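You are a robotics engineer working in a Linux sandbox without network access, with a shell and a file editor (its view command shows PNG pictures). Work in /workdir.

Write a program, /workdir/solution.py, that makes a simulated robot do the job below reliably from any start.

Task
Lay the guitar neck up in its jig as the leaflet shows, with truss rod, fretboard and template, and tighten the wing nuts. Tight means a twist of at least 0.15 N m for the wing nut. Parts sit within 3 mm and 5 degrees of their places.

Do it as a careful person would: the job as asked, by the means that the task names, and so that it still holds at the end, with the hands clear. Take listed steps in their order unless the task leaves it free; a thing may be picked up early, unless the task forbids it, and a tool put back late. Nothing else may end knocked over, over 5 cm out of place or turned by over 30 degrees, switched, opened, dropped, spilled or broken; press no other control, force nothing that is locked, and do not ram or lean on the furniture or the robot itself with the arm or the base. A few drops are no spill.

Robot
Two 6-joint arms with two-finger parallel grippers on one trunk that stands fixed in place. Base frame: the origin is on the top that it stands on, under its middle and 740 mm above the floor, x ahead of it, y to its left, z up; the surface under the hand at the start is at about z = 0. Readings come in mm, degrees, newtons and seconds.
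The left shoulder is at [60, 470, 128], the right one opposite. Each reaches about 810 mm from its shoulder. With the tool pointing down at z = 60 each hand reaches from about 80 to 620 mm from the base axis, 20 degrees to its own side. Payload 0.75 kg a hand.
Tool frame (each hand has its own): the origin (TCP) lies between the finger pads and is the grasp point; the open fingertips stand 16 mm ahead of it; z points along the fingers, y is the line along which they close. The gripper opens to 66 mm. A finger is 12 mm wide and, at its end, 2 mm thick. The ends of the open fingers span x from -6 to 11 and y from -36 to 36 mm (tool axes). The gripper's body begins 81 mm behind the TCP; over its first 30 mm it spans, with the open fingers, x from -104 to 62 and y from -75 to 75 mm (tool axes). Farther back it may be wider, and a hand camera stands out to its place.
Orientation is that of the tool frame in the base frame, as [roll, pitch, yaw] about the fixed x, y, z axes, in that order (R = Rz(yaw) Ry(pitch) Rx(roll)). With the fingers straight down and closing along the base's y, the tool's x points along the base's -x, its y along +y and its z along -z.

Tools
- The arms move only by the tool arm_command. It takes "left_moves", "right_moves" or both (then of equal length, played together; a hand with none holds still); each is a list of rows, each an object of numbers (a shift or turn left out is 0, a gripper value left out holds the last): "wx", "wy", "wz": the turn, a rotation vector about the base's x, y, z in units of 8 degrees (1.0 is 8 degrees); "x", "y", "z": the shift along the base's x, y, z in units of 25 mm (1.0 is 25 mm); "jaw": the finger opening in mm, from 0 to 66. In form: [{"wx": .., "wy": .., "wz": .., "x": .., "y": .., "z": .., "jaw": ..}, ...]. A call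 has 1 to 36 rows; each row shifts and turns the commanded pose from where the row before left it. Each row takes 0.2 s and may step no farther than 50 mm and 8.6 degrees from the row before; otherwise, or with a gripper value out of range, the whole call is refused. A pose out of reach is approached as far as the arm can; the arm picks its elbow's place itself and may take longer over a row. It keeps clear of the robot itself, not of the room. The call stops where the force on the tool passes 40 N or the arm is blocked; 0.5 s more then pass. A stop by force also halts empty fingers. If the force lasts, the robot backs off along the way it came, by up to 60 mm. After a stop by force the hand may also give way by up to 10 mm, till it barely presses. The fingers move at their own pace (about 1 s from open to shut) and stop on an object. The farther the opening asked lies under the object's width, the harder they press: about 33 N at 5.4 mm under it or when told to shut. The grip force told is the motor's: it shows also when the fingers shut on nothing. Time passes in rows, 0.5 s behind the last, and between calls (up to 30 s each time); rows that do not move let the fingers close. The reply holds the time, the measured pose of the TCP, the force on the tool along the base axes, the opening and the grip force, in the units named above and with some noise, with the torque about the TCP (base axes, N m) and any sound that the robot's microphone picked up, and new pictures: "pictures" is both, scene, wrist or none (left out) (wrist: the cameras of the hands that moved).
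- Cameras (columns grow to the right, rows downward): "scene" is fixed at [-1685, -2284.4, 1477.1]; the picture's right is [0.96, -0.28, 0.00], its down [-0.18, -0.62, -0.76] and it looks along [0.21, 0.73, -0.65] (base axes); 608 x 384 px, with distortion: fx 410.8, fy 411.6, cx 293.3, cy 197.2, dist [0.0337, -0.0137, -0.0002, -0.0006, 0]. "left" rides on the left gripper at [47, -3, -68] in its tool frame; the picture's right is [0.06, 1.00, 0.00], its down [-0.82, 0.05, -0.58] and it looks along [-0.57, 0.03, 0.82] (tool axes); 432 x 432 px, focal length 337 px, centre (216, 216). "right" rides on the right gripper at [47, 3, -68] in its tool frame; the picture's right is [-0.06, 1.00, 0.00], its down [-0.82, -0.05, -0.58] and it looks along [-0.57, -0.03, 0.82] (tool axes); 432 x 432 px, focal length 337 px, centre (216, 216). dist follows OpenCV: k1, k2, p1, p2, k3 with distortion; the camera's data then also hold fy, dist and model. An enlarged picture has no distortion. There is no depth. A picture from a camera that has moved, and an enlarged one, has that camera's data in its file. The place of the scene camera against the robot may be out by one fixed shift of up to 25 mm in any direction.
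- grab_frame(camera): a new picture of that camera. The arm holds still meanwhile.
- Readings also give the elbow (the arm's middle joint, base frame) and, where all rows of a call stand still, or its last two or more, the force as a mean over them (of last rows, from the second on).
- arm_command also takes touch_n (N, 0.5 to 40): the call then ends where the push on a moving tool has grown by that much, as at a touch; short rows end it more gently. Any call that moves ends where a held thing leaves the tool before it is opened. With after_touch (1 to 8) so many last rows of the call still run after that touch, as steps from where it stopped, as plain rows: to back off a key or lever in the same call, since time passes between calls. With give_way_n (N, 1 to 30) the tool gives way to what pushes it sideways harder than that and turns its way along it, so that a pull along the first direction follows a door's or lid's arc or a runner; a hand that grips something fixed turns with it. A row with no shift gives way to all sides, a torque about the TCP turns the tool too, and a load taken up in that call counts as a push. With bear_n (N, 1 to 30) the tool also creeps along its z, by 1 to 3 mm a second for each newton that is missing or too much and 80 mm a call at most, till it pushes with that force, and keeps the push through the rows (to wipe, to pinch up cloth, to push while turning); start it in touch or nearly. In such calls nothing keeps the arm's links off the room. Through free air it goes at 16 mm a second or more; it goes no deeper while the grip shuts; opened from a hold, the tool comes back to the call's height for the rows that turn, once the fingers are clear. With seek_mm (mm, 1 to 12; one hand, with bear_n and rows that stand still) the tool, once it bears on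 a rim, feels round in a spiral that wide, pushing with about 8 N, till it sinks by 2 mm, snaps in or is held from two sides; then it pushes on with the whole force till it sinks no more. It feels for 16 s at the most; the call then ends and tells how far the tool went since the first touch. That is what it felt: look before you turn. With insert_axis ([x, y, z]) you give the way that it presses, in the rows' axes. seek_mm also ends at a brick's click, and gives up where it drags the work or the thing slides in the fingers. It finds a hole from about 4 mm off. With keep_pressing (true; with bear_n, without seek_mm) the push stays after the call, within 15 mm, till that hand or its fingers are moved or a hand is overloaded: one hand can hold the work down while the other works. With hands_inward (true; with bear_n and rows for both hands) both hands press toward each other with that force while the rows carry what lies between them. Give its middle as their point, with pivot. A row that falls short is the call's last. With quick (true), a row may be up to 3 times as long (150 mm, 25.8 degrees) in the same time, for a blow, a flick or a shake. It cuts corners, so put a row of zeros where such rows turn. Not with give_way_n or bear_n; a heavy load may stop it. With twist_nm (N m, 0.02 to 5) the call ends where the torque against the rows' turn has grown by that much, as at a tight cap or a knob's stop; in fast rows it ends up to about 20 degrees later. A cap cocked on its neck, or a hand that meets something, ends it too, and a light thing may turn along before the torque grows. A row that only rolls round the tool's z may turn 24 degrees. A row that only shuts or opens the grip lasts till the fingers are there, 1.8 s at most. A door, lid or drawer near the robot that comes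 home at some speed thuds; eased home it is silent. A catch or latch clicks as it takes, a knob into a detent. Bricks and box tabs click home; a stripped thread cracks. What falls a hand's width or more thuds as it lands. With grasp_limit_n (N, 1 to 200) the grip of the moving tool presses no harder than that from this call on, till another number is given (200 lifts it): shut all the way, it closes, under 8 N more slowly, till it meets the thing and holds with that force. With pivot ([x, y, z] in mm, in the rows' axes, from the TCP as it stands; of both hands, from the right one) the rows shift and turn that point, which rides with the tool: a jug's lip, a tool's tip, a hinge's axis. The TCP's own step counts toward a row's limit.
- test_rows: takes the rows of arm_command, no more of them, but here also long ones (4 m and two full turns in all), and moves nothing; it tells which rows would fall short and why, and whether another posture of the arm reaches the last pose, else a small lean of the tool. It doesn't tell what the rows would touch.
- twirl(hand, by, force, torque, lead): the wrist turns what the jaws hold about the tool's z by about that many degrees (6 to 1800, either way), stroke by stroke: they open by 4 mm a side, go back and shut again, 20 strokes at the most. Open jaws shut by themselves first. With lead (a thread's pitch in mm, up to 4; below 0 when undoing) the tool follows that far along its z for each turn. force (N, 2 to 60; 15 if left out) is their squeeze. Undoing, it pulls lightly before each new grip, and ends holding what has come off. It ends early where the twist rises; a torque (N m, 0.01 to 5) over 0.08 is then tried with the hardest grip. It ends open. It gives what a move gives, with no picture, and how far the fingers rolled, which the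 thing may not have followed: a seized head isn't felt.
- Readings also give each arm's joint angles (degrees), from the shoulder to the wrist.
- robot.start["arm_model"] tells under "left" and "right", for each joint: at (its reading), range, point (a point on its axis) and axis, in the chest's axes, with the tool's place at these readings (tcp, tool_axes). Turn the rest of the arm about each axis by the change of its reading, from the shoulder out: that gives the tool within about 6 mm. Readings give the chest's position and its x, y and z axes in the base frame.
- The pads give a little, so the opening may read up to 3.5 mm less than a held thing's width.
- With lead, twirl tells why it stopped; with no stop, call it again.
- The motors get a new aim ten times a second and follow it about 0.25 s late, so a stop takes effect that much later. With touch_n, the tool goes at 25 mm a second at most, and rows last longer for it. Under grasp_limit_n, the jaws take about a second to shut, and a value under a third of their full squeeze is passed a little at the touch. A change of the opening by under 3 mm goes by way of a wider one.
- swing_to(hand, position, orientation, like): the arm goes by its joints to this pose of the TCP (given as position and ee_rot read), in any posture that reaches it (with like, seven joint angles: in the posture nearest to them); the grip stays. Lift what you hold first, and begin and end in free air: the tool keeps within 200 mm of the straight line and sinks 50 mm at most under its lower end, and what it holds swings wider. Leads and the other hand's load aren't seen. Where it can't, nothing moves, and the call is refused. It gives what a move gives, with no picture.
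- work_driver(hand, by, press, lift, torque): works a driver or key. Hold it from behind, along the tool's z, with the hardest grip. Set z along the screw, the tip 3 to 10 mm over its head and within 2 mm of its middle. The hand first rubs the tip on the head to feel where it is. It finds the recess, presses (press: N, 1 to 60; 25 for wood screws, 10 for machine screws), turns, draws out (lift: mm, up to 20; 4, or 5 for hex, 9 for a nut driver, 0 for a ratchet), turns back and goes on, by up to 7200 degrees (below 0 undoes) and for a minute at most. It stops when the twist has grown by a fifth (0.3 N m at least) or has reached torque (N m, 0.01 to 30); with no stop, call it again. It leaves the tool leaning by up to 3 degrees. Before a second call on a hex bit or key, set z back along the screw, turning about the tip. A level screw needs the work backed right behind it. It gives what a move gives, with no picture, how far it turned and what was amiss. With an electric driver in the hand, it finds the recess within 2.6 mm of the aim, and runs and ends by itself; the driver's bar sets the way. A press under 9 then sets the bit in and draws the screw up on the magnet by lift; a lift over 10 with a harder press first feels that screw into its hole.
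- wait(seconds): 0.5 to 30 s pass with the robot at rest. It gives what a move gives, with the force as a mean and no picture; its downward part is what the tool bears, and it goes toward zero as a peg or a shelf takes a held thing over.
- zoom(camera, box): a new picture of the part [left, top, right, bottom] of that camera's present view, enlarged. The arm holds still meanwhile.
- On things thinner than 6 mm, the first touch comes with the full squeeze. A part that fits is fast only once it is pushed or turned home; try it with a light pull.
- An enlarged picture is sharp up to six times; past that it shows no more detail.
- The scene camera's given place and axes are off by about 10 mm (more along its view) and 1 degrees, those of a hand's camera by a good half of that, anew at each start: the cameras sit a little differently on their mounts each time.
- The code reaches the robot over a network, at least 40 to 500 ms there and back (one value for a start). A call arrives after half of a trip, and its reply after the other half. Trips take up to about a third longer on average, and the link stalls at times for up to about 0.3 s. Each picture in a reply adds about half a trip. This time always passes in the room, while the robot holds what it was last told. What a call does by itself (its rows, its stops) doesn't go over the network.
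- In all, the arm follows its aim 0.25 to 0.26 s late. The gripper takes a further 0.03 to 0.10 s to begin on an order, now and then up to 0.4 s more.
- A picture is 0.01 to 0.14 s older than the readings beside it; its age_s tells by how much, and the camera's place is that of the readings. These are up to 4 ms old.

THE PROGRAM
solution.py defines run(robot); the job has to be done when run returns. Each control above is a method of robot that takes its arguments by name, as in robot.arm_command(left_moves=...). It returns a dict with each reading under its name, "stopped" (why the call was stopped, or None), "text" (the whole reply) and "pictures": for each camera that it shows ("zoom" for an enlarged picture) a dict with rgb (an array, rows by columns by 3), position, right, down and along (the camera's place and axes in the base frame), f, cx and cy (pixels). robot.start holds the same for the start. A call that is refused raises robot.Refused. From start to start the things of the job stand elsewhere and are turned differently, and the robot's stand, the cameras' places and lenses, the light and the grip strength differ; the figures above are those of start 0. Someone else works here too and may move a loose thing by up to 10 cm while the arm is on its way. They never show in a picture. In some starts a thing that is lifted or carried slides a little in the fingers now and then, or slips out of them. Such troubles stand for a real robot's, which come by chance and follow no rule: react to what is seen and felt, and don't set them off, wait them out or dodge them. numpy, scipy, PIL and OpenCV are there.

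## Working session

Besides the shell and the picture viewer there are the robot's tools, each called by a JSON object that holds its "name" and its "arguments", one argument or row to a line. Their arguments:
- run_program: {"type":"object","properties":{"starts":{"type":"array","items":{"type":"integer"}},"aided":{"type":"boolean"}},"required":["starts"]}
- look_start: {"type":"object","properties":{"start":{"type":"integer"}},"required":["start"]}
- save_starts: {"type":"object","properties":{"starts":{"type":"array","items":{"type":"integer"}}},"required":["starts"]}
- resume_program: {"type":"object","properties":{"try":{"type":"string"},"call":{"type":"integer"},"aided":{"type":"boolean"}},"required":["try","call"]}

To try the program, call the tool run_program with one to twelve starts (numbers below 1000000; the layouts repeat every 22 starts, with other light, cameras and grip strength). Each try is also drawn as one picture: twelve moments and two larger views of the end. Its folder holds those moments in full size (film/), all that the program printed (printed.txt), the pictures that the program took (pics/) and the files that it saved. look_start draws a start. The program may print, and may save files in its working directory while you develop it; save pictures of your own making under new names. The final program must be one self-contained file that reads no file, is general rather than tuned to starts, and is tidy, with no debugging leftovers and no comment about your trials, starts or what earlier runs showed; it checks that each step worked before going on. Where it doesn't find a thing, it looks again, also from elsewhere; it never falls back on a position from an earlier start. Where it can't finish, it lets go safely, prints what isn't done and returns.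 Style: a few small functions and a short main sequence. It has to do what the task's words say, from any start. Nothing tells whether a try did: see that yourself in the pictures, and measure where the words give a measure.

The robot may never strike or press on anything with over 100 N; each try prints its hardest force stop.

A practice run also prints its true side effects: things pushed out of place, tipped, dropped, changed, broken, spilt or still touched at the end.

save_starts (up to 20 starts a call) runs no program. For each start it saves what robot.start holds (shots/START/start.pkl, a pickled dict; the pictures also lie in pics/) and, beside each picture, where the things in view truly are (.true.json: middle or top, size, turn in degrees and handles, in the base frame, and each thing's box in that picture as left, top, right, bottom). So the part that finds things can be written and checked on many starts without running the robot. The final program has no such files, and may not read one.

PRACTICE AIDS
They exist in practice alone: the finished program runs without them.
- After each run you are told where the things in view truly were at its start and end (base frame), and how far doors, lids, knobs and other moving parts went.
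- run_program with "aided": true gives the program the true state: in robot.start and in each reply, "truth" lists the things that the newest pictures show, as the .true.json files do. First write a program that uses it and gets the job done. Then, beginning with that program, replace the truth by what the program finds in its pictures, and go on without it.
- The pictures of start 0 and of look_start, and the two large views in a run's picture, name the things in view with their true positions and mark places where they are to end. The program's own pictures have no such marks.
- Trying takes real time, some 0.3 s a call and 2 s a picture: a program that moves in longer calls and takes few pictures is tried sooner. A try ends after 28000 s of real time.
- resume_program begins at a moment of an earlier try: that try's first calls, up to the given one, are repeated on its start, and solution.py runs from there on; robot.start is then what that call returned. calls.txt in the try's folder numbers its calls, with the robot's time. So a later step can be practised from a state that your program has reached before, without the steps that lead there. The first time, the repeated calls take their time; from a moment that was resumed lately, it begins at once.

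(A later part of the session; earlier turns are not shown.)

{"name": "run_program", "arguments": {
  "starts": [2,5]
}}

```text
start 2: the program crashed; ended at 110 s after 86 calls; force stops 0; side effects: none; picture: runs/008_start2/film.png
truly, at the start (base frame, mm): routed neck blank middle [227.0, -75.0, 13.0], turned -87.0 degrees; truss rod middle [459.0, 142.0, 17.0], turned -90.0 degrees; locating pin middle [388.0, -433.0, 22.0], turned 91.0 degrees; drilled fretboard middle [522.0, 142.0, 15.0], turned -90.0 degrees; peghead template middle [495.0, -343.0, 15.0], turned -87.0 degrees; clamp bar middle [514.0, -152.0, 8.0], turned -87.0 degrees; clamp bar middle [553.0, -213.0, 8.0], turned 102.0 degrees; fretboard rest middle [497.0, 142.0, 6.0], turned -90.0 degrees; pin block middle [366.0, -433.0, 9.0], turned -89.0 degrees; leaflet middle [698.0, 73.0, 133.0], turned -89.0 degrees; upper cross brace middle [368.0, 505.0, 8.0], turned 0.0 degrees
truly, at the end (base frame, mm): routed neck blank middle [227.0, -75.0, 13.0], turned -87.0 degrees; truss rod middle [459.0, 142.0, 17.0], turned -90.0 degrees; drilled fretboard middle [522.0, 142.0, 15.0], turned -90.0 degrees; peghead template middle [495.0, -343.0, 15.0], turned -87.0 degrees; clamp bar middle [514.0, -152.0, 8.0], turned -87.0 degrees; clamp bar middle [553.0, -213.0, 8.0], turned 102.0 degrees; fretboard rest middle [497.0, 142.0, 6.0], turned -90.0 degrees; pin block middle [366.0, -433.0, 9.0], turned -89.0 degrees; leaflet middle [698.0, 73.0, 133.0], turned -89.0 degrees

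   0.80/0.27 0.81/0.28 0.30/0.28 0.35/0.25 2.12/0.55 mid [-0.11  0.48  1.29 -0.09 -1.87  0.61] half [0.28 0.49 0.63 0.17 0.16 0.42]
left [370, 40, 100] arrive [-1.4   4.9  -1.2   1.11  0.89 -0.81] cmd-q [ 0.21 -0.07 -0.12 -0.06 -1.23  1.02]
   5.26/0.96 11.52/0.88 5.17/0.79 0.91/0.22 2.09/0.22 mid [-0.06 -1.37  1.71  0.27 -2.08  0.21] half [0.31 1.   0.38 0.12 0.29 0.14]
   0.44/0.53 0.43/0.05 1.48/0.37 2.88/0.50 1.70/0.46 mid [-0.04 -1.42  1.53 -0.09 -1.87  0.39] half [0.38 0.81 0.34 0.21 0.1  0.21]
   1.45/0.25 2.53/0.47 1.79/0.14 2.53/0.48 1.49/0.51 mid [ 0.16 -1.28  1.55 -0.18 -1.92  0.39] half [0.3  0.88 0.22 0.05 0.16 0.21]
   1.53/0.38 1.26/0.33 1.34/0.17 1.60/0.33 1.22/0.17 mid [ 0.02 -2.47  1.59 -0.15 -2.08  0.29] half [0.39 0.9  0.33 0.07 0.22 0.13]
right [370, 200, 100] arrive [-2.8  0.4  3.7 -0.5  0.3  0.9] cmd-q [-0.39  0.22  0.42  0.19 -1.19  0.44]
   4.44/1.54 2.67/0.55 2.19/0.30 2.12/0.64 1.42/0.37 mid [ 0.12 -0.69  0.23  0.04 -1.12  0.3 ] half [0.31 0.57 0.49 0.05 0.18 0.18]
   1.37/0.38 0.95/0.14 5.10/0.87 1.23/0.23 0.52/0.15 mid [-0.06 -0.39 -0.2   0.22 -1.15  0.21] half [0.32 0.64 0.36 0.1  0.1  0.16]
   0.94/0.20 0.85/0.17 1.17/0.34 0.76/0.09 1.41/0.19 mid [ 0.2  -0.36  0.05 -0.09 -1.18  0.4 ] half [0.33 0.7  0.4  0.08 0.08 0.05]
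   1.20/0.50 1.76/0.15 1.40/0.02 0.91/0.15 1.50/0.22 mid [ 0.06 -0.41 -0.1   0.15 -0.91  0.02] half [0.29 0.68 0.33 0.18 0.05 0.19]
!! None ['right hand out of reach, approached as far as the arm can: row 9 (row 9: joint 6 at its end (1 is at the shoulder); short by 2.0 mm and 3.0 degrees)']
right [330, 400, 100] arrive [ 28.   145.3   -8.2    1.72   0.72 130.08] cmd-q [-21.09 -17.14  18.86  -0.86  -3.08   0.19]
Traceback (most recent call last):
  File "solution.py", line 91, in run
    send([q+mid,qc]);qn=Q();mv=(qn-q)*s
    ~~~~^^^^^^^^^^^^
  File "solution.py", line 81, in send
    return b.call('arm_command',**{h+'_moves':rr})
           ~~~~~~^^^^^^^^^^^^^^^^^^^^^^^^^^^^^^^^^
  File "solution.py", line 46, in call
    r=getattr(s.r,name)(**k)
Refused: row 1 steps farther than a row can; nothing moved

start 5: the program crashed; ended at 99 s after 86 calls; force stops 0; side effects: none; picture: runs/008_start5/film.png
truly, at the start (base frame, mm): routed neck blank middle [192.0, -41.0, 13.0], turned -77.0 degrees; truss rod middle [467.0, 241.0, 17.0], turned -88.0 degrees; drilled fretboard middle [530.0, 243.0, 15.0], turned -88.0 degrees; peghead template middle [550.0, -289.0, 15.0], turned -105.0 degrees; clamp bar middle [504.0, -66.0, 8.0], turned -89.0 degrees; clamp bar middle [511.0, -127.0, 8.0], turned -99.0 degrees; fretboard rest middle [505.0, 242.0, 6.0], turned -88.0 degrees; pin block middle [390.0, -351.0, 9.0], turned -84.0 degrees; template rest middle [551.0, -288.0, 6.0], turned -105.0 degrees; leaflet middle [696.0, 55.0, 133.0], turned -88.0 degrees
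truly, at the end (base frame, mm): routed neck blank middle [192.0, -41.0, 13.0], turned -77.0 degrees; truss rod middle [467.0, 241.0, 17.0], turned -88.0 degrees; locating pin middle [368.0, -353.0, 22.0], turned 96.0 degrees; drilled fretboard middle [530.0, 243.0, 15.0], turned -88.0 degrees; peghead template middle [550.0, -289.0, 15.0], turned -105.0 degrees; clamp bar middle [504.0, -66.0, 8.0], turned -89.0 degrees; clamp bar middle [511.0, -127.0, 8.0], turned -99.0 degrees; pin block middle [390.0, -351.0, 9.0], turned -84.0 degrees; fretboard rest middle [505.0, 242.0, 6.0], turned -88.0 degrees; leaflet middle [696.0, 55.0, 133.0], turned -88.0 degrees
.70/0.19 0.67/0.24 1.10/0.28 1.08/0.17 1.11/0.08 mid [-0.05 -0.31  0.71 -0.02 -1.85  0.69] half [0.14 0.39 0.47 0.11 0.1  0.25]
left [370, 40, 100] arrive [ 0.7   4.4  -2.1   0.9   0.8  -0.61] cmd-q [ 0.38 -0.32  0.15 -0.1  -1.04  0.99]
   4.58/0.41 5.18/0.50 2.34/0.28 1.51/0.20 1.09/0.32 mid [ 0.12 -1.16  0.72 -0.19 -1.4   0.64] half [0.26 0.76 0.58 0.08 0.15 0.26]
   0.86/0.36 3.56/0.50 2.41/0.30 3.28/0.40 1.10/0.37 mid [ 0.23 -1.39  1.21 -0.28 -1.64  0.68] half [0.28 0.82 0.44 0.07 0.1  0.3 ]
   0.53/0.20 0.73/0.43 1.03/0.27 0.76/0.34 1.21/0.63 mid [ 0.09 -1.31  1.12  0.02 -1.37  0.35] half [0.34 0.65 0.11 0.05 0.05 0.17]
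   1.66/0.28 0.97/0.44 1.67/0.32 2.75/0.51 1.40/0.27 mid [ 0.16 -1.05  0.73 -0.22 -1.68  0.7 ] half [0.22 0.7  0.26 0.08 0.06 0.34]
right [370, 200, 100] arrive [-3.1   1.1  -1.3  -1.11  1.09  0.99] cmd-q [-0.46 -0.76  0.84  0.13 -1.63  0.49]
   3.95/1.58 1.10/0.28 0.82/0.28 4.36/1.26 2.93/0.64 mid [-0.04 -0.13  0.16  0.14 -1.7   0.54] half [0.26 0.58 0.54 0.09 0.24 0.27]
   2.12/0.49 2.40/0.45 1.05/0.30 0.31/0.23 0.48/0.15 mid [ 0.07 -0.01  0.18  0.11 -1.78  0.48] half [0.28 0.6  0.43 0.09 0.05 0.24]
   0.53/0.38 0.74/0.35 2.13/0.52 0.63/0.51 2.36/0.13 mid [-0.15 -0.06  0.34 -0.03 -1.8   0.52] half [0.33 0.62 0.23 0.09 0.21 0.2 ]
   2.49/0.50 1.15/0.21 1.63/0.53 1.27/0.43 1.11/0.22 mid [ 0.03 -0.26  0.23  0.1  -1.78  0.62] half [0.36 0.65 0.31 0.05 0.15 0.08]
!! None ['right hand out of reach, approached as far as the arm can: row 9 (row 9: joint 6 at its end (1 is at the shoulder); short by 4.0 mm and 5.0 degrees)']
right [330, 400, 100] arrive [ 29.6  148.6    1.6   -0.55  -0.31 132.  ] cmd-q [-21.96 -15.93  19.31   0.42  -3.12   0.64]
Traceback (most recent call last):
  File "solution.py", line 91, in run
    send([q+mid,qc]);qn=Q();mv=(qn-q)*s
    ~~~~^^^^^^^^^^^^
  File "solution.py", line 81, in send
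    return b.call('arm_command',**{h+'_moves':rr})
           ~~~~~~^^^^^^^^^^^^^^^^^^^^^^^^^^^^^^^^^
  File "solution.py", line 46, in call
    r=getattr(s.r,name)(**k)
Refused: row 1 steps farther than a row can; nothing moved
```

```bash
cd /workdir && ls && ls dev runs && cat dev/base.py
```

```text
dev
mont.py
ov.py
pics
runs
shots
solution.py
start0
tab.py
dev:
align.py
ba.pkl
ba.py
base.py
cams.pkl
data.py
e1.py
e2.py
e3.py
e4.py
plot.py
shapes0.py
t1.py
t2.py
t3.py
t4.py
t5.py
t6.py
t7.py
t8.py
t9.py
vis.py

runs:
002_start1
004_start0
005_start0
005_start1
005_start10
005_start2
005_start3
005_start4
005_start5
005_start6
005_start7
005_start8
005_start9
006_start0
006_start22
006_start44
006_start66
007_start2
008_start2
008_start5
import numpy as np, pickle, time, cv2
from scipy.spatial.transform import Rotation as Rot
np.set_printoptions(precision=2,suppress=True,linewidth=200)
DOWN=np.diag([-1.,1,-1])
def rot(ax,a): return Rot.from_euler(ax,a,degrees=True).as_matrix()
def pose(p,R=np.eye(3)):
    T=np.eye(4);T[:3,:3]=R;T[:3,3]=p;return T
inv=np.linalg.inv
J=[0,1,3,4,5,6]
class Kin:
    def __init__(s,start,h):
        m=start['arm_model'][h]; c=np.array(start['chest position'])
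        s.q0=np.array(m['at'])[J]; s.rng=np.array(m['range'])[J]; s.pt=np.array(m['point'])[J]+c
        s.ax=np.array(m['axis'])[J]; s.ax/=np.linalg.norm(s.ax,axis=1)[:,None]
        s.T0=pose(np.array(m['tcp'])+c,Rot.from_matrix(np.array(m['tool_axes']).T).as_matrix())
    def fk(s,q,jac=False):
        T=np.eye(4);A=[];P=[]
        for a,p,d in zip(s.ax,s.pt,np.radians(q-s.q0)):
            A.append(T[:3,:3]@a);P.append(T[:3,:3]@p+T[:3,3])
            R=cv2.Rodrigues(a*d)[0];T=T@pose(p-R@p,R)
        T=T@s.T0
        if not jac: return T
        A=np.array(A);P=np.array(P)
        return T,np.vstack([np.cross(A,T[:3,3]-P).T,A.T]),P
    def ik(s,T,q):
        q=np.array(q,float)
        for i in range(40):
            F,Jc,_=s.fk(q,True)
            e=np.r_[T[:3,3]-F[:3,3],200*cv2.Rodrigues(T[:3,:3]@F[:3,:3].T)[0].ravel()]
            if np.linalg.norm(e)<.05: break
            Jc[3:]*=200
            d=np.degrees(np.linalg.solve(Jc.T@Jc+100*np.eye(6),Jc.T@e)); d*=min(1,25/abs(d).max())
            q=np.clip(q+d,s.rng[:,0],s.rng[:,1])
        return q,np.linalg.norm(e)
def reading(r,h): return pose(r[h+'_position'],rot('xyz',r[h+'_ee_rot']))
def rows(T0,T1,step=30,turn=6,n=None):
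    d=T1[:3,3]-T0[:3,3]; w=Rot.from_matrix(T1[:3,:3]@T0[:3,:3].T).as_rotvec(degrees=True)
    n=n or int(max(1,np.ceil(np.linalg.norm(d)/step),np.ceil(np.linalg.norm(w)/turn)))
    return [dict(zip(('x','y','z','wx','wy','wz'),map(float,[*(d/n/25),*(w/n/8)]))) for _ in range(n)]
class Bot:
    def __init__(s,robot):
        s.r=robot; s.last=robot.start; s.log=[('start',{},robot.start)]
        s.cmd={h:reading(robot.start,h) for h in('left','right')}
        s.kin={h:Kin(robot.start,h) for h in s.cmd}
    def call(s,name,**k):
        r=getattr(s.r,name)(**k)
        if 'left_position' in r: s.last=r
        s.log.append((name,k,r)); return r
    def move(s,tg,jaw=None,step=30,turn=6,**k):
        n=max(len(rows(s.cmd[h],T,step,turn)) for h,T in tg.items())
        mv={h+'_moves':rows(s.cmd[h],T,n=n) for h,T in tg.items()}
        if jaw is not None:
            for m in mv.values(): m[0]['jaw']=jaw
        r=s.call('arm_command',**mv,**k)
        s.cmd.update(tg)
        if r['stopped'] or 'out of reach' in r['text']: print('!!',r['stopped'],[l for l in r['text'].split('\n') if 'reach' in l])
        return r
    def save(s): pickle.dump(s.log,open('log.pkl','wb'))
def cam_pose(p): return pose(p['position'],Rot.from_matrix(np.array([p['right'],p['down'],p['along']]).T).as_matrix())
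def project(p,X,C=None):
    C=cam_pose(p) if C is None else C
    Y=(np.atleast_2d(X)-C[:3,3])@C[:3,:3]
    return Y[:,:2]/Y[:,2:]*p['f']+[p['cx'],p['cy']]
def view_pose(X,yaw,pitch,dist,lean=22):
    R=rot('z',yaw)@rot('y',pitch)@DOWN
    d=np.array([-np.sin(np.radians(lean)),0,np.cos(np.radians(lean))])
    return pose(np.array(X,float)-R@(np.array([47,0,-68])+d*dist),R)
def moved(T,d): return pose(T[:3,3]+d[:3],cv2.Rodrigues(np.array(d[3:6],float))[0]@T[:3,:3])
def delta(T,T0): return np.r_[T[:3,3]-T0[:3,3],cv2.Rodrigues(T[:3,:3]@T0[:3,:3].T)[0].ravel()]
def deg(d): return np.r_[d[:3],np.degrees(d[3:])]
def row(d,**k): return dict(zip(('x','y','z','wx','wy','wz'),map(float,[*(np.array(d[:3])/25),*(np.array(d[3:])/8)])),**k)
```

```bash
cd /workdir && cat dev/vis.py dev/shapes0.py dev/align.py dev/data.py dev/plot.py mont.py
```

```text
from base import *
MAT=dict( # log r/g, log b/g, log brightness against the bench; spreads
 bench=([0,0,0],[.04,.05,.25]), wood=([.23,-.26,0],[.06,.08,.25]), maple=([.12,-.14,.42],[.05,.08,.2]),
 red=([.74,-.07,-.15],[.18,.1,.3]), teal=([-.27,.04,.15],[.09,.05,.25]), blue=([-.45,.8,-.3],[.2,.25,.35]),
 brown=([.29,-.04,-.5],[.07,.06,.25]), white=([.05,.05,.5],[.05,.06,.2]), orange=([.47,-.85,0],[.1,.22,.3]),
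 brass=([.25,-.9,-.1],[.15,.4,.5]), steel=([0,.08,0],[.08,.12,.6]), black=([.03,.03,-1.5],[.1,.12,.45]))
MN=list(MAT); MU=np.array([MAT[m][0] for m in MN],np.float32); SD=np.array([MAT[m][1] for m in MN],np.float32)
def logc(rgb):
    c=np.log(rgb.astype(np.float32)+4)
    return np.stack([c[...,0]-c[...,1],c[...,2]-c[...,1],c.mean(-1)],-1)
def cast(pics):
    F=np.concatenate([logc(cv2.blur(p['rgb'],(3,3))).reshape(-1,3) for p in pics]); F=F[(F[:,2]>4.3)&(F[:,2]<5.45)]
    H=cv2.GaussianBlur(np.histogram2d(F[:,0],F[:,1],bins=60,range=[[-.3,.3]]*2)[0],(0,0),2)
    H[38:]=0
    c=np.array(np.unravel_index(H.argmax(),H.shape))/100-.295
    return np.median(F[np.abs(F[:,:2]-c).max(1)<.05],0)
def prep(p,wb):
    F=logc(cv2.GaussianBlur(p['rgb'].astype(np.float32),(0,0),.6))-wb.astype(np.float32)
    m=(np.abs(F[...,:2]).max(-1)<.04)&(np.abs(F[...,2])<.5)
    if m.mean()>.05: F[...,2]-=.7*np.median(F[m,2])
    p['F']=F
def rect(x,y,l,w): return [(x-l/2,y-w/2),(x+l/2,y-w/2),(x+l/2,y+w/2),(x-l/2,y+w/2)]
def disc(x,y,r,n=16): return [(x+r*np.cos(a),y+r*np.sin(a)) for a in np.arange(n)*2*np.pi/n]
class Shape:
    """rows: point(3) outward(3) tangent(3) drop mat kind top"""
    def __init__(s): s.E=[];s.solids=[];s.rods=[]
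    def line(s,poly,z,mat,drop=0,kind=0,top=None,flip=False,skip=()):
        poly=np.array(poly,float)
        for i,(a,b) in enumerate(zip(poly,np.roll(poly,-1,0))):
            if i in skip: continue
            L=np.linalg.norm(b-a);t=(b-a)/L;n=max(1,int(L/1.5-.77));o=np.array([t[1],-t[0]])*(-1 if flip else 1)
            for u in (np.arange(n)+1.)/(n+1): s.E.append([*(a+(b-a)*u),z,*o,0,*t,0,drop,MN.index(mat),kind,z if top is None else top])
    def ring(s,x,y,r,z,mat,flip=False):
        for a in np.arange(16)*np.pi/8:
            o=np.array([np.cos(a),np.sin(a)]); s.E.append([x+r*o[0],y+r*o[1],z,*(-o if flip else o),0,-o[1],o[0],0,0,MN.index(mat),3 if flip else 0,z])
    def prism(s,poly,z0,z1,mat,crease=True,skip=(),bevel=0):
        s.solids.append((np.array([(*p,z) for z in(z0,z1) for p in poly]),z1))
        s.line(poly,z1-bevel,mat,z1-bevel-z0,1 if crease else 0,z1,skip=skip)
        if not crease: s.line(poly,z0,mat,z0-z1,2,z1,skip=skip)
    def rod(s,a,b,r,mat):
        a=np.array(a,float);b=np.array(b,float);L=np.linalg.norm(b-a);t=(b-a)/L;n=int(L/1.5-.77)
        for u in (np.arange(n)+1.)/(n+1):
            for sg in(1,-1): s.E.append([*(a+(b-a)*u),0,0,0,*t,sg*r,MN.index(mat),4,max(a[2],b[2])+r])
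    def done(s): s.E=np.array(s.E); return s
def place(E,T,cam):
    P=E[:,:3]@T[:3,:3].T+T[:3,3];O=E[:,3:6]@T[:3,:3].T;Tn=E[:,6:9]@T[:3,:3].T
    c=E[:,11]==4
    if c.any():
        d=np.cross(Tn[c],P[c]-cam);d/=np.linalg.norm(d,axis=1)[:,None]
        P[c]+=d*E[c,9:10];O[c]=d*np.sign(E[c,9:10])
    return P,O,Tn
def level_map(p,C,items):
    L=np.full((432,432),-50,np.float32);S=[]
    for sh,T in items:
        for V,top in sh.solids: S.append((T[2,3]+top,V@T[:3,:3].T+T[:3,3]))
    for top,V in sorted(S,key=lambda a:a[0]):
        Y=(V-C[:3,3])@C[:3,:3]
        if (Y[:,2]<10).all(): continue
        if (Y[:,2]<10).any():
            a,b=Y[Y[:,2]>=10],Y[Y[:,2]<10]; Y=np.vstack([a]+[a+(q-a)*((10-a[:,2])/(q[2]-a[:,2]))[:,None] for q in b])
        uv=Y[:,:2]/Y[:,2:]*p['f']+[p['cx'],p['cy']]
        cv2.fillConvexPoly(L,cv2.convexHull(np.int32(np.clip(uv,-2e4,2e4))),float(top))
    return cv2.dilate(L,np.ones((5,5),np.uint8))
def samples(p,C,sh,T,L,gap=4):
    E=sh.E;P,O,Tn=place(E,T,C[:3,3]);z=(P-C[:3,3])@C[:3,2]
    with np.errstate(all='ignore'):
        uv=project(p,P,C);ok=(z>20)&(uv>4).all(1)&(uv<428).all(1)
    i=np.flatnonzero(ok);P,O,Tn,uv,E=P[i],O[i],Tn[i],uv[i],E[i]
    t=project(p,P+Tn*.1,C)-uv;t/=np.linalg.norm(t,axis=1)[:,None]+1e-9;n=t[:,::-1]*[1,-1]
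    o=((project(p,P+O*.1,C)-uv)*n).sum(1)*10;n*=np.sign(o)[:,None]
    side=((project(p,P-T[:3,2]*E[:,9:10],C)-uv)*n).sum(1);kind=E[:,11]
    faces=((C[:3,3]-P)*O).sum(1)>0
    ok=np.select([kind==1,kind==2,kind==0],[(side<.7)|(side>3.5),faces,side<.5],True)
    ok&=L[uv[:,1].astype(int),uv[:,0].astype(int)]<=T[2,3]+E[:,12]+.5
    k=np.flatnonzero(ok);key=(uv[k]//gap).astype(int)@[1,512]+512*512*((np.arctan2(n[k,1],n[k,0])*2/np.pi+.3)%4).astype(int)
    k=k[np.unique(key,return_index=True)[1]]
    return dict(i=i[k],P=P[k],uv=uv[k],n=n[k],mat=E[k,10].astype(int),dark=((kind==1)&(side>1)|(kind==3))[k],scale=(p['f']/z[i])[k])
def profiles(p,S,R):
    d=np.arange(-R-3,R+3.01,.5,dtype=np.float32);n=S['n'];t=n[:,::-1]*[1,-1]
    xy=S['uv'][:,None]+n[:,None]*d[None,:,None]-.5
    F=sum(cv2.remap(p['F'],*np.float32(xy+t[:,None]*k).transpose(2,0,1),cv2.INTER_LINEAR,borderMode=cv2.BORDER_REPLICATE) for k in(-1,0,1))/3
    mu,sd=MU[S['mat']][:,None],SD[S['mat']][:,None]
    D=(((F-mu)/sd)**2).sum(-1)
    V=np.exp(F@np.float32([[2/3,-1/3,-1/3],[-1/3,-1/3,2/3],[1,1,1]]))
    m=len(d);sl=lambda A,k:A[:,6+k:m-6+k]
    g=np.linalg.norm(sl(V,1)-sl(V,-1),axis=-1)
    con=np.linalg.norm((sl(F,3)-sl(F,-3))*np.float32([2,2,1]),axis=-1)
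    away=np.where(S['dark'][:,None],sl(F,4)[...,2]<sl(F,-4)[...,2]-.08,sl(D,4)>sl(D,-4)+1.5)
    peak=np.zeros_like(g,bool);peak[:,1:-1]=(g[:,1:-1]>=g[:,:-2])&(g[:,1:-1]>g[:,2:])
    s=peak*away*np.clip(con/.3-.3,0,1)/(1+(np.minimum(sl(D,-4),sl(D,-6))/12)**3)
    sub=np.zeros_like(g);sub[:,1:-1]=.25*(g[:,:-2]-g[:,2:])/np.minimum(g[:,:-2]-2*g[:,1:-1]+g[:,2:],-1e-6)
    return s,d[6:m-6]+np.clip(sub,-.3,.3)
def pick(s,d,centre,sig):
    w=s/(1+((d-centre[:,None])/np.reshape(sig,(-1,1)))**2);j=w.argmax(1);k=np.arange(len(j))
    return d[k,j],s[k,j]
def classes(F):
    D=(((F[...,None,:]-MU)/SD)**2).sum(-1)+2*np.log(SD.prod(1)/SD.prod(1).min())
    w=np.exp(-.5*D);return w/(w.sum(-1,keepdims=True)+2e-5)
from vis import *
D0=dict(jl=700,jw=126,jt=15,sh=10,sbev=1,ex=338.5,el=20,ew=44,hx=-290,hy=39,hl=32,hw=20,nx=94,ny=36,
 s1=-203,s2=-16,sy=47,sr=3,st=70,wr=7,wt=1.5,
 nt=20,nh=15,nw0=56,nw1=48,nn=137.5,nc=165,q0=-308,q1=-281,q2=118,qw0=10.5,qw=7.5,h1x=-303,h1y=16,h2x=76,h2y=-14,hr=3.4,p1x=160,p1y=0,p2x=240,p2y=10,pr=3,
 fw1=43,f1x=-208,f1y=16,f2x=171,f2y=-14,fr=3.5,bx=47,br=3.7,rw=6,rn=24,rr=4.5,kx=22,kr=3.7,rbev=.5)
for k in(1,3,5,7,9,12,15,17,19):
    a,b=232.5-648*(1-2**(-(k-1)/12)),232.5-648*(1-2**(-k/12)); w=[0,0]
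    D0[f'i{k}a']=b+.16*(a-b);D0[f'i{k}b']=b+.75*(a-b);D0[f'i{k}c']=b+.16*(a-b);D0[f'i{k}t']=17+k*.3;D0[f'i{k}u']=-14-k*.2
def shapes(d):
    g=type('o',(),d);S={}
    s=Shape();s.prism(rect(0,0,g.jl,g.jw),0,g.jt,'wood')
    for r in [rect(g.ex,0,g.el,g.ew),rect(-g.ex,0,g.el,g.ew)]+[rect(x,sg*y,g.hl,g.hw) for x,y in((g.hx,g.hy),(g.nx,g.ny)) for sg in(1,-1)]:
        s.prism(r,g.jt,g.jt+g.sh,'red',False,bevel=g.sbev)
    for x in(g.s1,g.s2):
        for y in(g.sy,-g.sy): s.rod((x,y,22),(x,y,62),g.sr,'steel'); s.ring(x,y,g.wr,g.jt+g.wt,'steel')
    S['jig']=s.done()
    s=Shape();s.prism([(-327.5,-g.nw0/2),(g.nn,-g.nw1/2),(g.nn,g.nw1/2),(-327.5,g.nw0/2)],0,g.nt,'maple')
    s.prism([(g.nn,-g.nw1/2),(g.nc,-42),(327.5,-42),(327.5,42),(g.nc,42),(g.nn,g.nw1/2)],0,g.nh,'teal',skip=(5,))
    s.line([(g.q0,-g.qw0/2),(g.q1,-g.qw0/2),(g.q1+.01,-g.qw/2),(g.q2,-g.qw/2),(g.q2,g.qw/2),(g.q1+.01,g.qw/2),(g.q1,g.qw0/2),(g.q0,g.qw0/2)],g.nt,'maple',kind=3,flip=True)
    s.ring(g.h1x,g.h1y,g.hr,g.nt,'maple',True);s.ring(g.h2x,g.h2y,g.hr,g.nt,'maple',True)
    S['neck']=s.done()
    s=Shape();s.prism([(-232.5,-27),(232.5,-g.fw1/2),(232.5,g.fw1/2),(-232.5,27)],0,6,'brown')
    s.ring(g.f1x,g.f1y,g.fr,6,'brown',True);s.ring(g.f2x,g.f2y,g.fr,6,'brown',True)
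    for k in(1,3,5,7,9,12,15,17,19): s.line([(d[f'i{k}c'],d[f'i{k}u']),(d[f'i{k}b'],d[f'i{k}t']),(d[f'i{k}a'],d[f'i{k}t'])],6,'white')
    S['board']=s.done()
    s=Shape();s.prism(rect(0,0,24,116),0,16,'orange');s.ring(0,g.bx,g.br,16,'orange',True);s.ring(0,-g.bx,g.br,16,'orange',True);S['bar']=S['bar2']=s.done()
    s=Shape();s.prism(rect(g.rn/2,0,428-g.rn,g.rw),0,9,'blue',False,bevel=g.rbev);s.rod((-212,0,4.5),(-192,0,4.5),g.rr,'brass');S['rod']=s.done()
    s=Shape();s.prism(rect(0,0,32,90),0,18,'wood');S['block']=s.done()
    return S
W0=dict(jig=[368,162,0,-90],neck=[237,136,0,-89],board=[536,351,12,-90],rod=[473,351,12,-90],bar=[626,-204,0,58],bar2=[515,47,0,-86],block=[378,-266,0,-69])
def flat(v): return pose(v[:3],rot('z',v[3]))
from data import *
from shapes0 import *
def jac_cam(p,C,P):
    Y=(P-C[:3,3])@C[:3,:3];f=p['f'];z=Y[:,2]
    A=np.zeros((len(P),2,3));A[:,0,0]=A[:,1,1]=f/z;A[:,:,2]=-f*Y[:,:2]/z[:,None]**2
    A=A@C[:3,:3].T
    return A
def twist(A,P,o): return np.concatenate([A,np.cross((P-o)[:,None],A)],-1)
def moved(T,d): return pose(T[:3,3]+d[:3],cv2.Rodrigues(np.array(d[3:6],float))[0]@T[:3,:3])
def delta(T,T0): return np.r_[T[:3,3]-T0[:3,3],cv2.Rodrigues(T[:3,:3]@T0[:3,:3].T)[0].ravel()]
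def finger_mask(p):
    m=np.uint8(cv2.blur(p['F'][...,2],(5,5))<-.95);m=cv2.morphologyEx(m,cv2.MORPH_OPEN,np.ones((15,15),np.uint8))
    return cv2.dilate(m,np.ones((11,11),np.uint8))>0
def gather(p,C,S,W):
    L=level_map(p,C,[(S[k],flat(W[k])) for k in W]);L[p['fm']]=999
    Z={k:samples(p,C,S[k],flat(W[k]),L) for k in W}
    A={f:np.concatenate([Z[k][f] for k in W]) for f in Z['jig']};A['obj']=np.concatenate([[k]*len(Z[k]['i']) for k in W])
    return A
def coarse(p,C,S,W):
    K=classes(cv2.resize(p['F'],(216,216),interpolation=cv2.INTER_AREA));K=np.ascontiguousarray(K)
    ok=~p['fm'][::2,::2];K-=.3;K*=ok[...,None]
    P=[];M=[];SG=[]
    for k in W:
        E=S[k].E[::4];E=E[(E[:,11]<2)];X,O,_=place(E,flat(W[k]),C[:3,3])
        P+=[X-O*3,X+O*5];M+=[E[:,10]]*2;SG+=[np.ones(len(E)),-np.ones(len(E))*.7]
    P=np.concatenate(P);M=np.concatenate(M).astype(int);SG=np.concatenate(SG)*np.where(np.isin(M,[MN.index('red'),MN.index('white')]),3,1)
    uv=project(p,P,C);ok=((P-C[:3,3])@C[:3,2]>30)&(abs(uv-216)<260).all(1);P,M,SG,uv=P[ok],M[ok],SG[ok],uv[ok]
    if len(P)<20: return C
    Jc=-twist(jac_cam(p,C,P),P,C[:3,3]);sd=np.r_[7,7,7,np.radians([3,3,3])];mu=np.zeros(6);cov=np.diag(sd**2);rng=np.random.default_rng(0)
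    for bl in(4,3,2,1.5,1,1,1):
        Kb=np.pad(np.dstack([cv2.GaussianBlur(K[...,c],(0,0),bl) for c in range(K.shape[2])]),((1,1),(1,1),(0,0)))
        H=rng.multivariate_normal(mu,cov,2500);q=np.clip((uv+np.einsum('nij,hj->hni',Jc,H,optimize=True))/2+1,0,217).astype(int)
        sc=(Kb[q[...,1],q[...,0],M]*SG).sum(1)-1*((H/sd)**2).sum(1)
        e=H[np.argsort(-sc)[:60]];mu=e.mean(0);cov=np.cov(e.T)*1.5
    return moved(C,mu)
def refine(p,C,C0,S,W,sched=(14,10,6,4,3)):
    sd=np.r_[8,8,8,np.radians([3,3,3])]
    for R in sched:
        A=gather(p,C,S,W)
        if len(A['i'])<10: return C,0,0
        s,d=profiles(p,A,R);Jn=-np.einsum('ni,nij->nj',A['n'],twist(jac_cam(p,C,A['P']),A['P'],C[:3,3]));x=np.zeros(6)
        for sig in np.geomspace(R/1.5,R/4,5):
            m,w=pick(s,d,Jn@x,sig);w=w/(1+((m-Jn@x)/sig)**2)**2*.2
            x=np.linalg.solve((Jn.T*w)@Jn+np.diag(sd**-2),(Jn.T*w)@m-delta(C,C0)/sd**2)
        C=moved(C,x)
    return C,np.mean((abs(m-Jn@x)<1.5)&(w>0)),len(m)
def overlay(p,C,S,W,z=2,R=4):
    im=cv2.resize(p['rgb'],None,fx=z,fy=z,interpolation=cv2.INTER_CUBIC);A=gather(p,C,S,W)
    if len(A['i']):
        s,d=profiles(p,A,R);m,w=pick(s,d,np.zeros(len(s)),2)
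        for uv,mm,ww in zip(A['uv'],m,w): cv2.circle(im,tuple(np.int32(uv*z*8-4)),8,(0,255,0) if ww>.1 and abs(mm)<1 else (255,255,0) if ww>.1 else (255,0,255),-1,cv2.LINE_AA,3)
    return im[::-1,::-1]
def load_prep(run):
    log,P=load(run)
    for h in('left','right'):
        wb=cast([p for p in P if p['hand']==h and not p['zoom']])
        for p in P:
            if p['hand']==h: prep(p,wb);p['fm']=finger_mask(p)
    return log,P
if __name__=='__main__':
    log,P=load_prep('006_start0');S=shapes(D0);out=[]
    for k in(29,33,39,31,27,38):
        p=P[k];t=time.time();C=coarse(p,p['C'],S,W0);t1=time.time();C,q,n=refine(p,C,p['C'],S,W0);d=delta(C,p['C'])
        print(k,d[:3],np.degrees(d[3:]),q,n,t1-t,time.time()-t1);out.append(overlay(p,C,S,W0,1.4))
    save('a.png',np.vstack([np.hstack(out[:3]),np.hstack(out[3:])]))
from base import *
import glob
def load(run):
    log=pickle.load(open(f'/workdir/runs/{run}/log.pkl','rb')); out=[]; last=None
    for i,(n,k,r) in enumerate(log):
        if 'left_position' in r: last=r
        for c,p in (r.get('pictures') or {}).items():
            h=k.get('camera') if c=='zoom' else c
            if h=='scene': continue
            out.append(dict(p,hand=h,i=i,zoom=c=='zoom',r=last,C=cam_pose(p)))
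    return log,out
def ortho(p,z,x0,x1,y0,y1,s=2,C=None):
    xs=np.arange(x1,x0,-1/s);ys=np.arange(y1,y0,-1/s)
    Y,X=np.meshgrid(ys,xs); P=np.stack([X,Y,np.full_like(X,z)],-1).reshape(-1,3)
    uv=project(p,P,p['C'] if C is None else C).reshape(*X.shape,2).astype(np.float32)-.5
    return cv2.remap(p['rgb'],uv[...,0],uv[...,1],cv2.INTER_CUBIC)
def grid(im,x1,y1,s,st=20):
    im=np.ascontiguousarray(im); o=im.copy()
    for x in range(int(x1//st*st),int(x1-im.shape[0]/s),-st):
        r=int((x1-x)*s); cv2.line(o,(0,r),(im.shape[1],r),(255,0,255),1); cv2.putText(im,str(x),(0,r),0,.35,(255,255,0),1)
    for y in range(int(y1//st*st),int(y1-im.shape[1]/s),-st):
        c=int((y1-y)*s); cv2.line(o,(c,0),(c,im.shape[0]),(255,0,255),1); cv2.putText(im,str(y),(c,10),0,.35,(255,255,0),1)
    return cv2.addWeighted(im,.75,o,.25,0)
def save(name,im): cv2.imwrite('/workdir/pics/'+name,im[...,::-1])
import numpy as np,cv2
COL=[(255,0,0),(0,150,0),(0,0,255),(200,120,0),(160,0,160),(0,150,150)]
def panel(series,title='',w=800,h=170,xy=False):
    im=np.full((h,w,3),255,np.uint8);S=[s if xy else (np.arange(len(s)),np.array(s)) for s in series]
    X=np.concatenate([s[0] for s in S]);Y=np.concatenate([s[1] for s in S]);x0,x1,y0,y1=X.min(),X.max()+1e-9,Y.min(),Y.max()+1e-9
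    f=lambda x,y:(int(45+(x-x0)/(x1-x0)*(w-55)),int(h-14-(y-y0)/(y1-y0)*(h-24)))
    for y in np.linspace(y0,y1,5): cv2.line(im,f(x0,y),f(x1,y),(225,225,225));cv2.putText(im,f'{y:.2f}',(0,f(x0,y)[1]+3),0,.35,(0,0,0))
    for x in np.linspace(x0,x1,6): cv2.putText(im,f'{x:.1f}',(f(x,y0)[0]-20,h-2),0,.35,(0,0,0))
    for (x,y),c in zip(S,COL):
        P=[f(a,b) for a,b in zip(x,y)]
        for p in P: cv2.circle(im,p,2,c,-1)
        if not xy: cv2.polylines(im,[np.int32(P)],False,c)
    cv2.putText(im,title,(50,12),0,.45,(0,0,0));return im
def show(panels,cols=2,name='a.png'):
    while len(panels)%cols: panels.append(np.full_like(panels[0],255))
    cv2.imwrite('/workdir/pics/'+name,np.vstack([np.hstack(panels[i:i+cols]) for i in range(0,len(panels),cols)])[...,::-1])
import sys
from PIL import Image, ImageDraw
def mont(files,out,cols=3,rot=True,scale=1.0,label=True):
    ims=[Image.open(f).convert('RGB') for f in files]
    if rot: ims=[i.rotate(180) if i.size[0]==i.size[1] else i for i in ims]
    if scale!=1: ims=[i.resize((int(i.size[0]*scale),int(i.size[1]*scale)),Image.LANCZOS) for i in ims]
    w=max(i.size[0] for i in ims);h=max(i.size[1] for i in ims)
    rows=(len(ims)+cols-1)//cols
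    W=Image.new('RGB',(w*cols,h*rows))
    for k,i in enumerate(ims):
        W.paste(i,((k%cols)*w,(k//cols)*h))
        if label: ImageDraw.Draw(W).text(((k%cols)*w+3,(k//cols)*h+3),files[k].split('/')[-1][:-4],fill=(255,0,255))
    W.save(out)
if __name__=='__main__':
    import argparse
    a=argparse.ArgumentParser();a.add_argument('out');a.add_argument('files',nargs='+');a.add_argument('-c',type=int,default=3);a.add_argument('-n',action='store_true');a.add_argument('-s',type=float,default=1)
    a=a.parse_args(); mont(a.files,a.out,a.c,not a.n,a.s)
```

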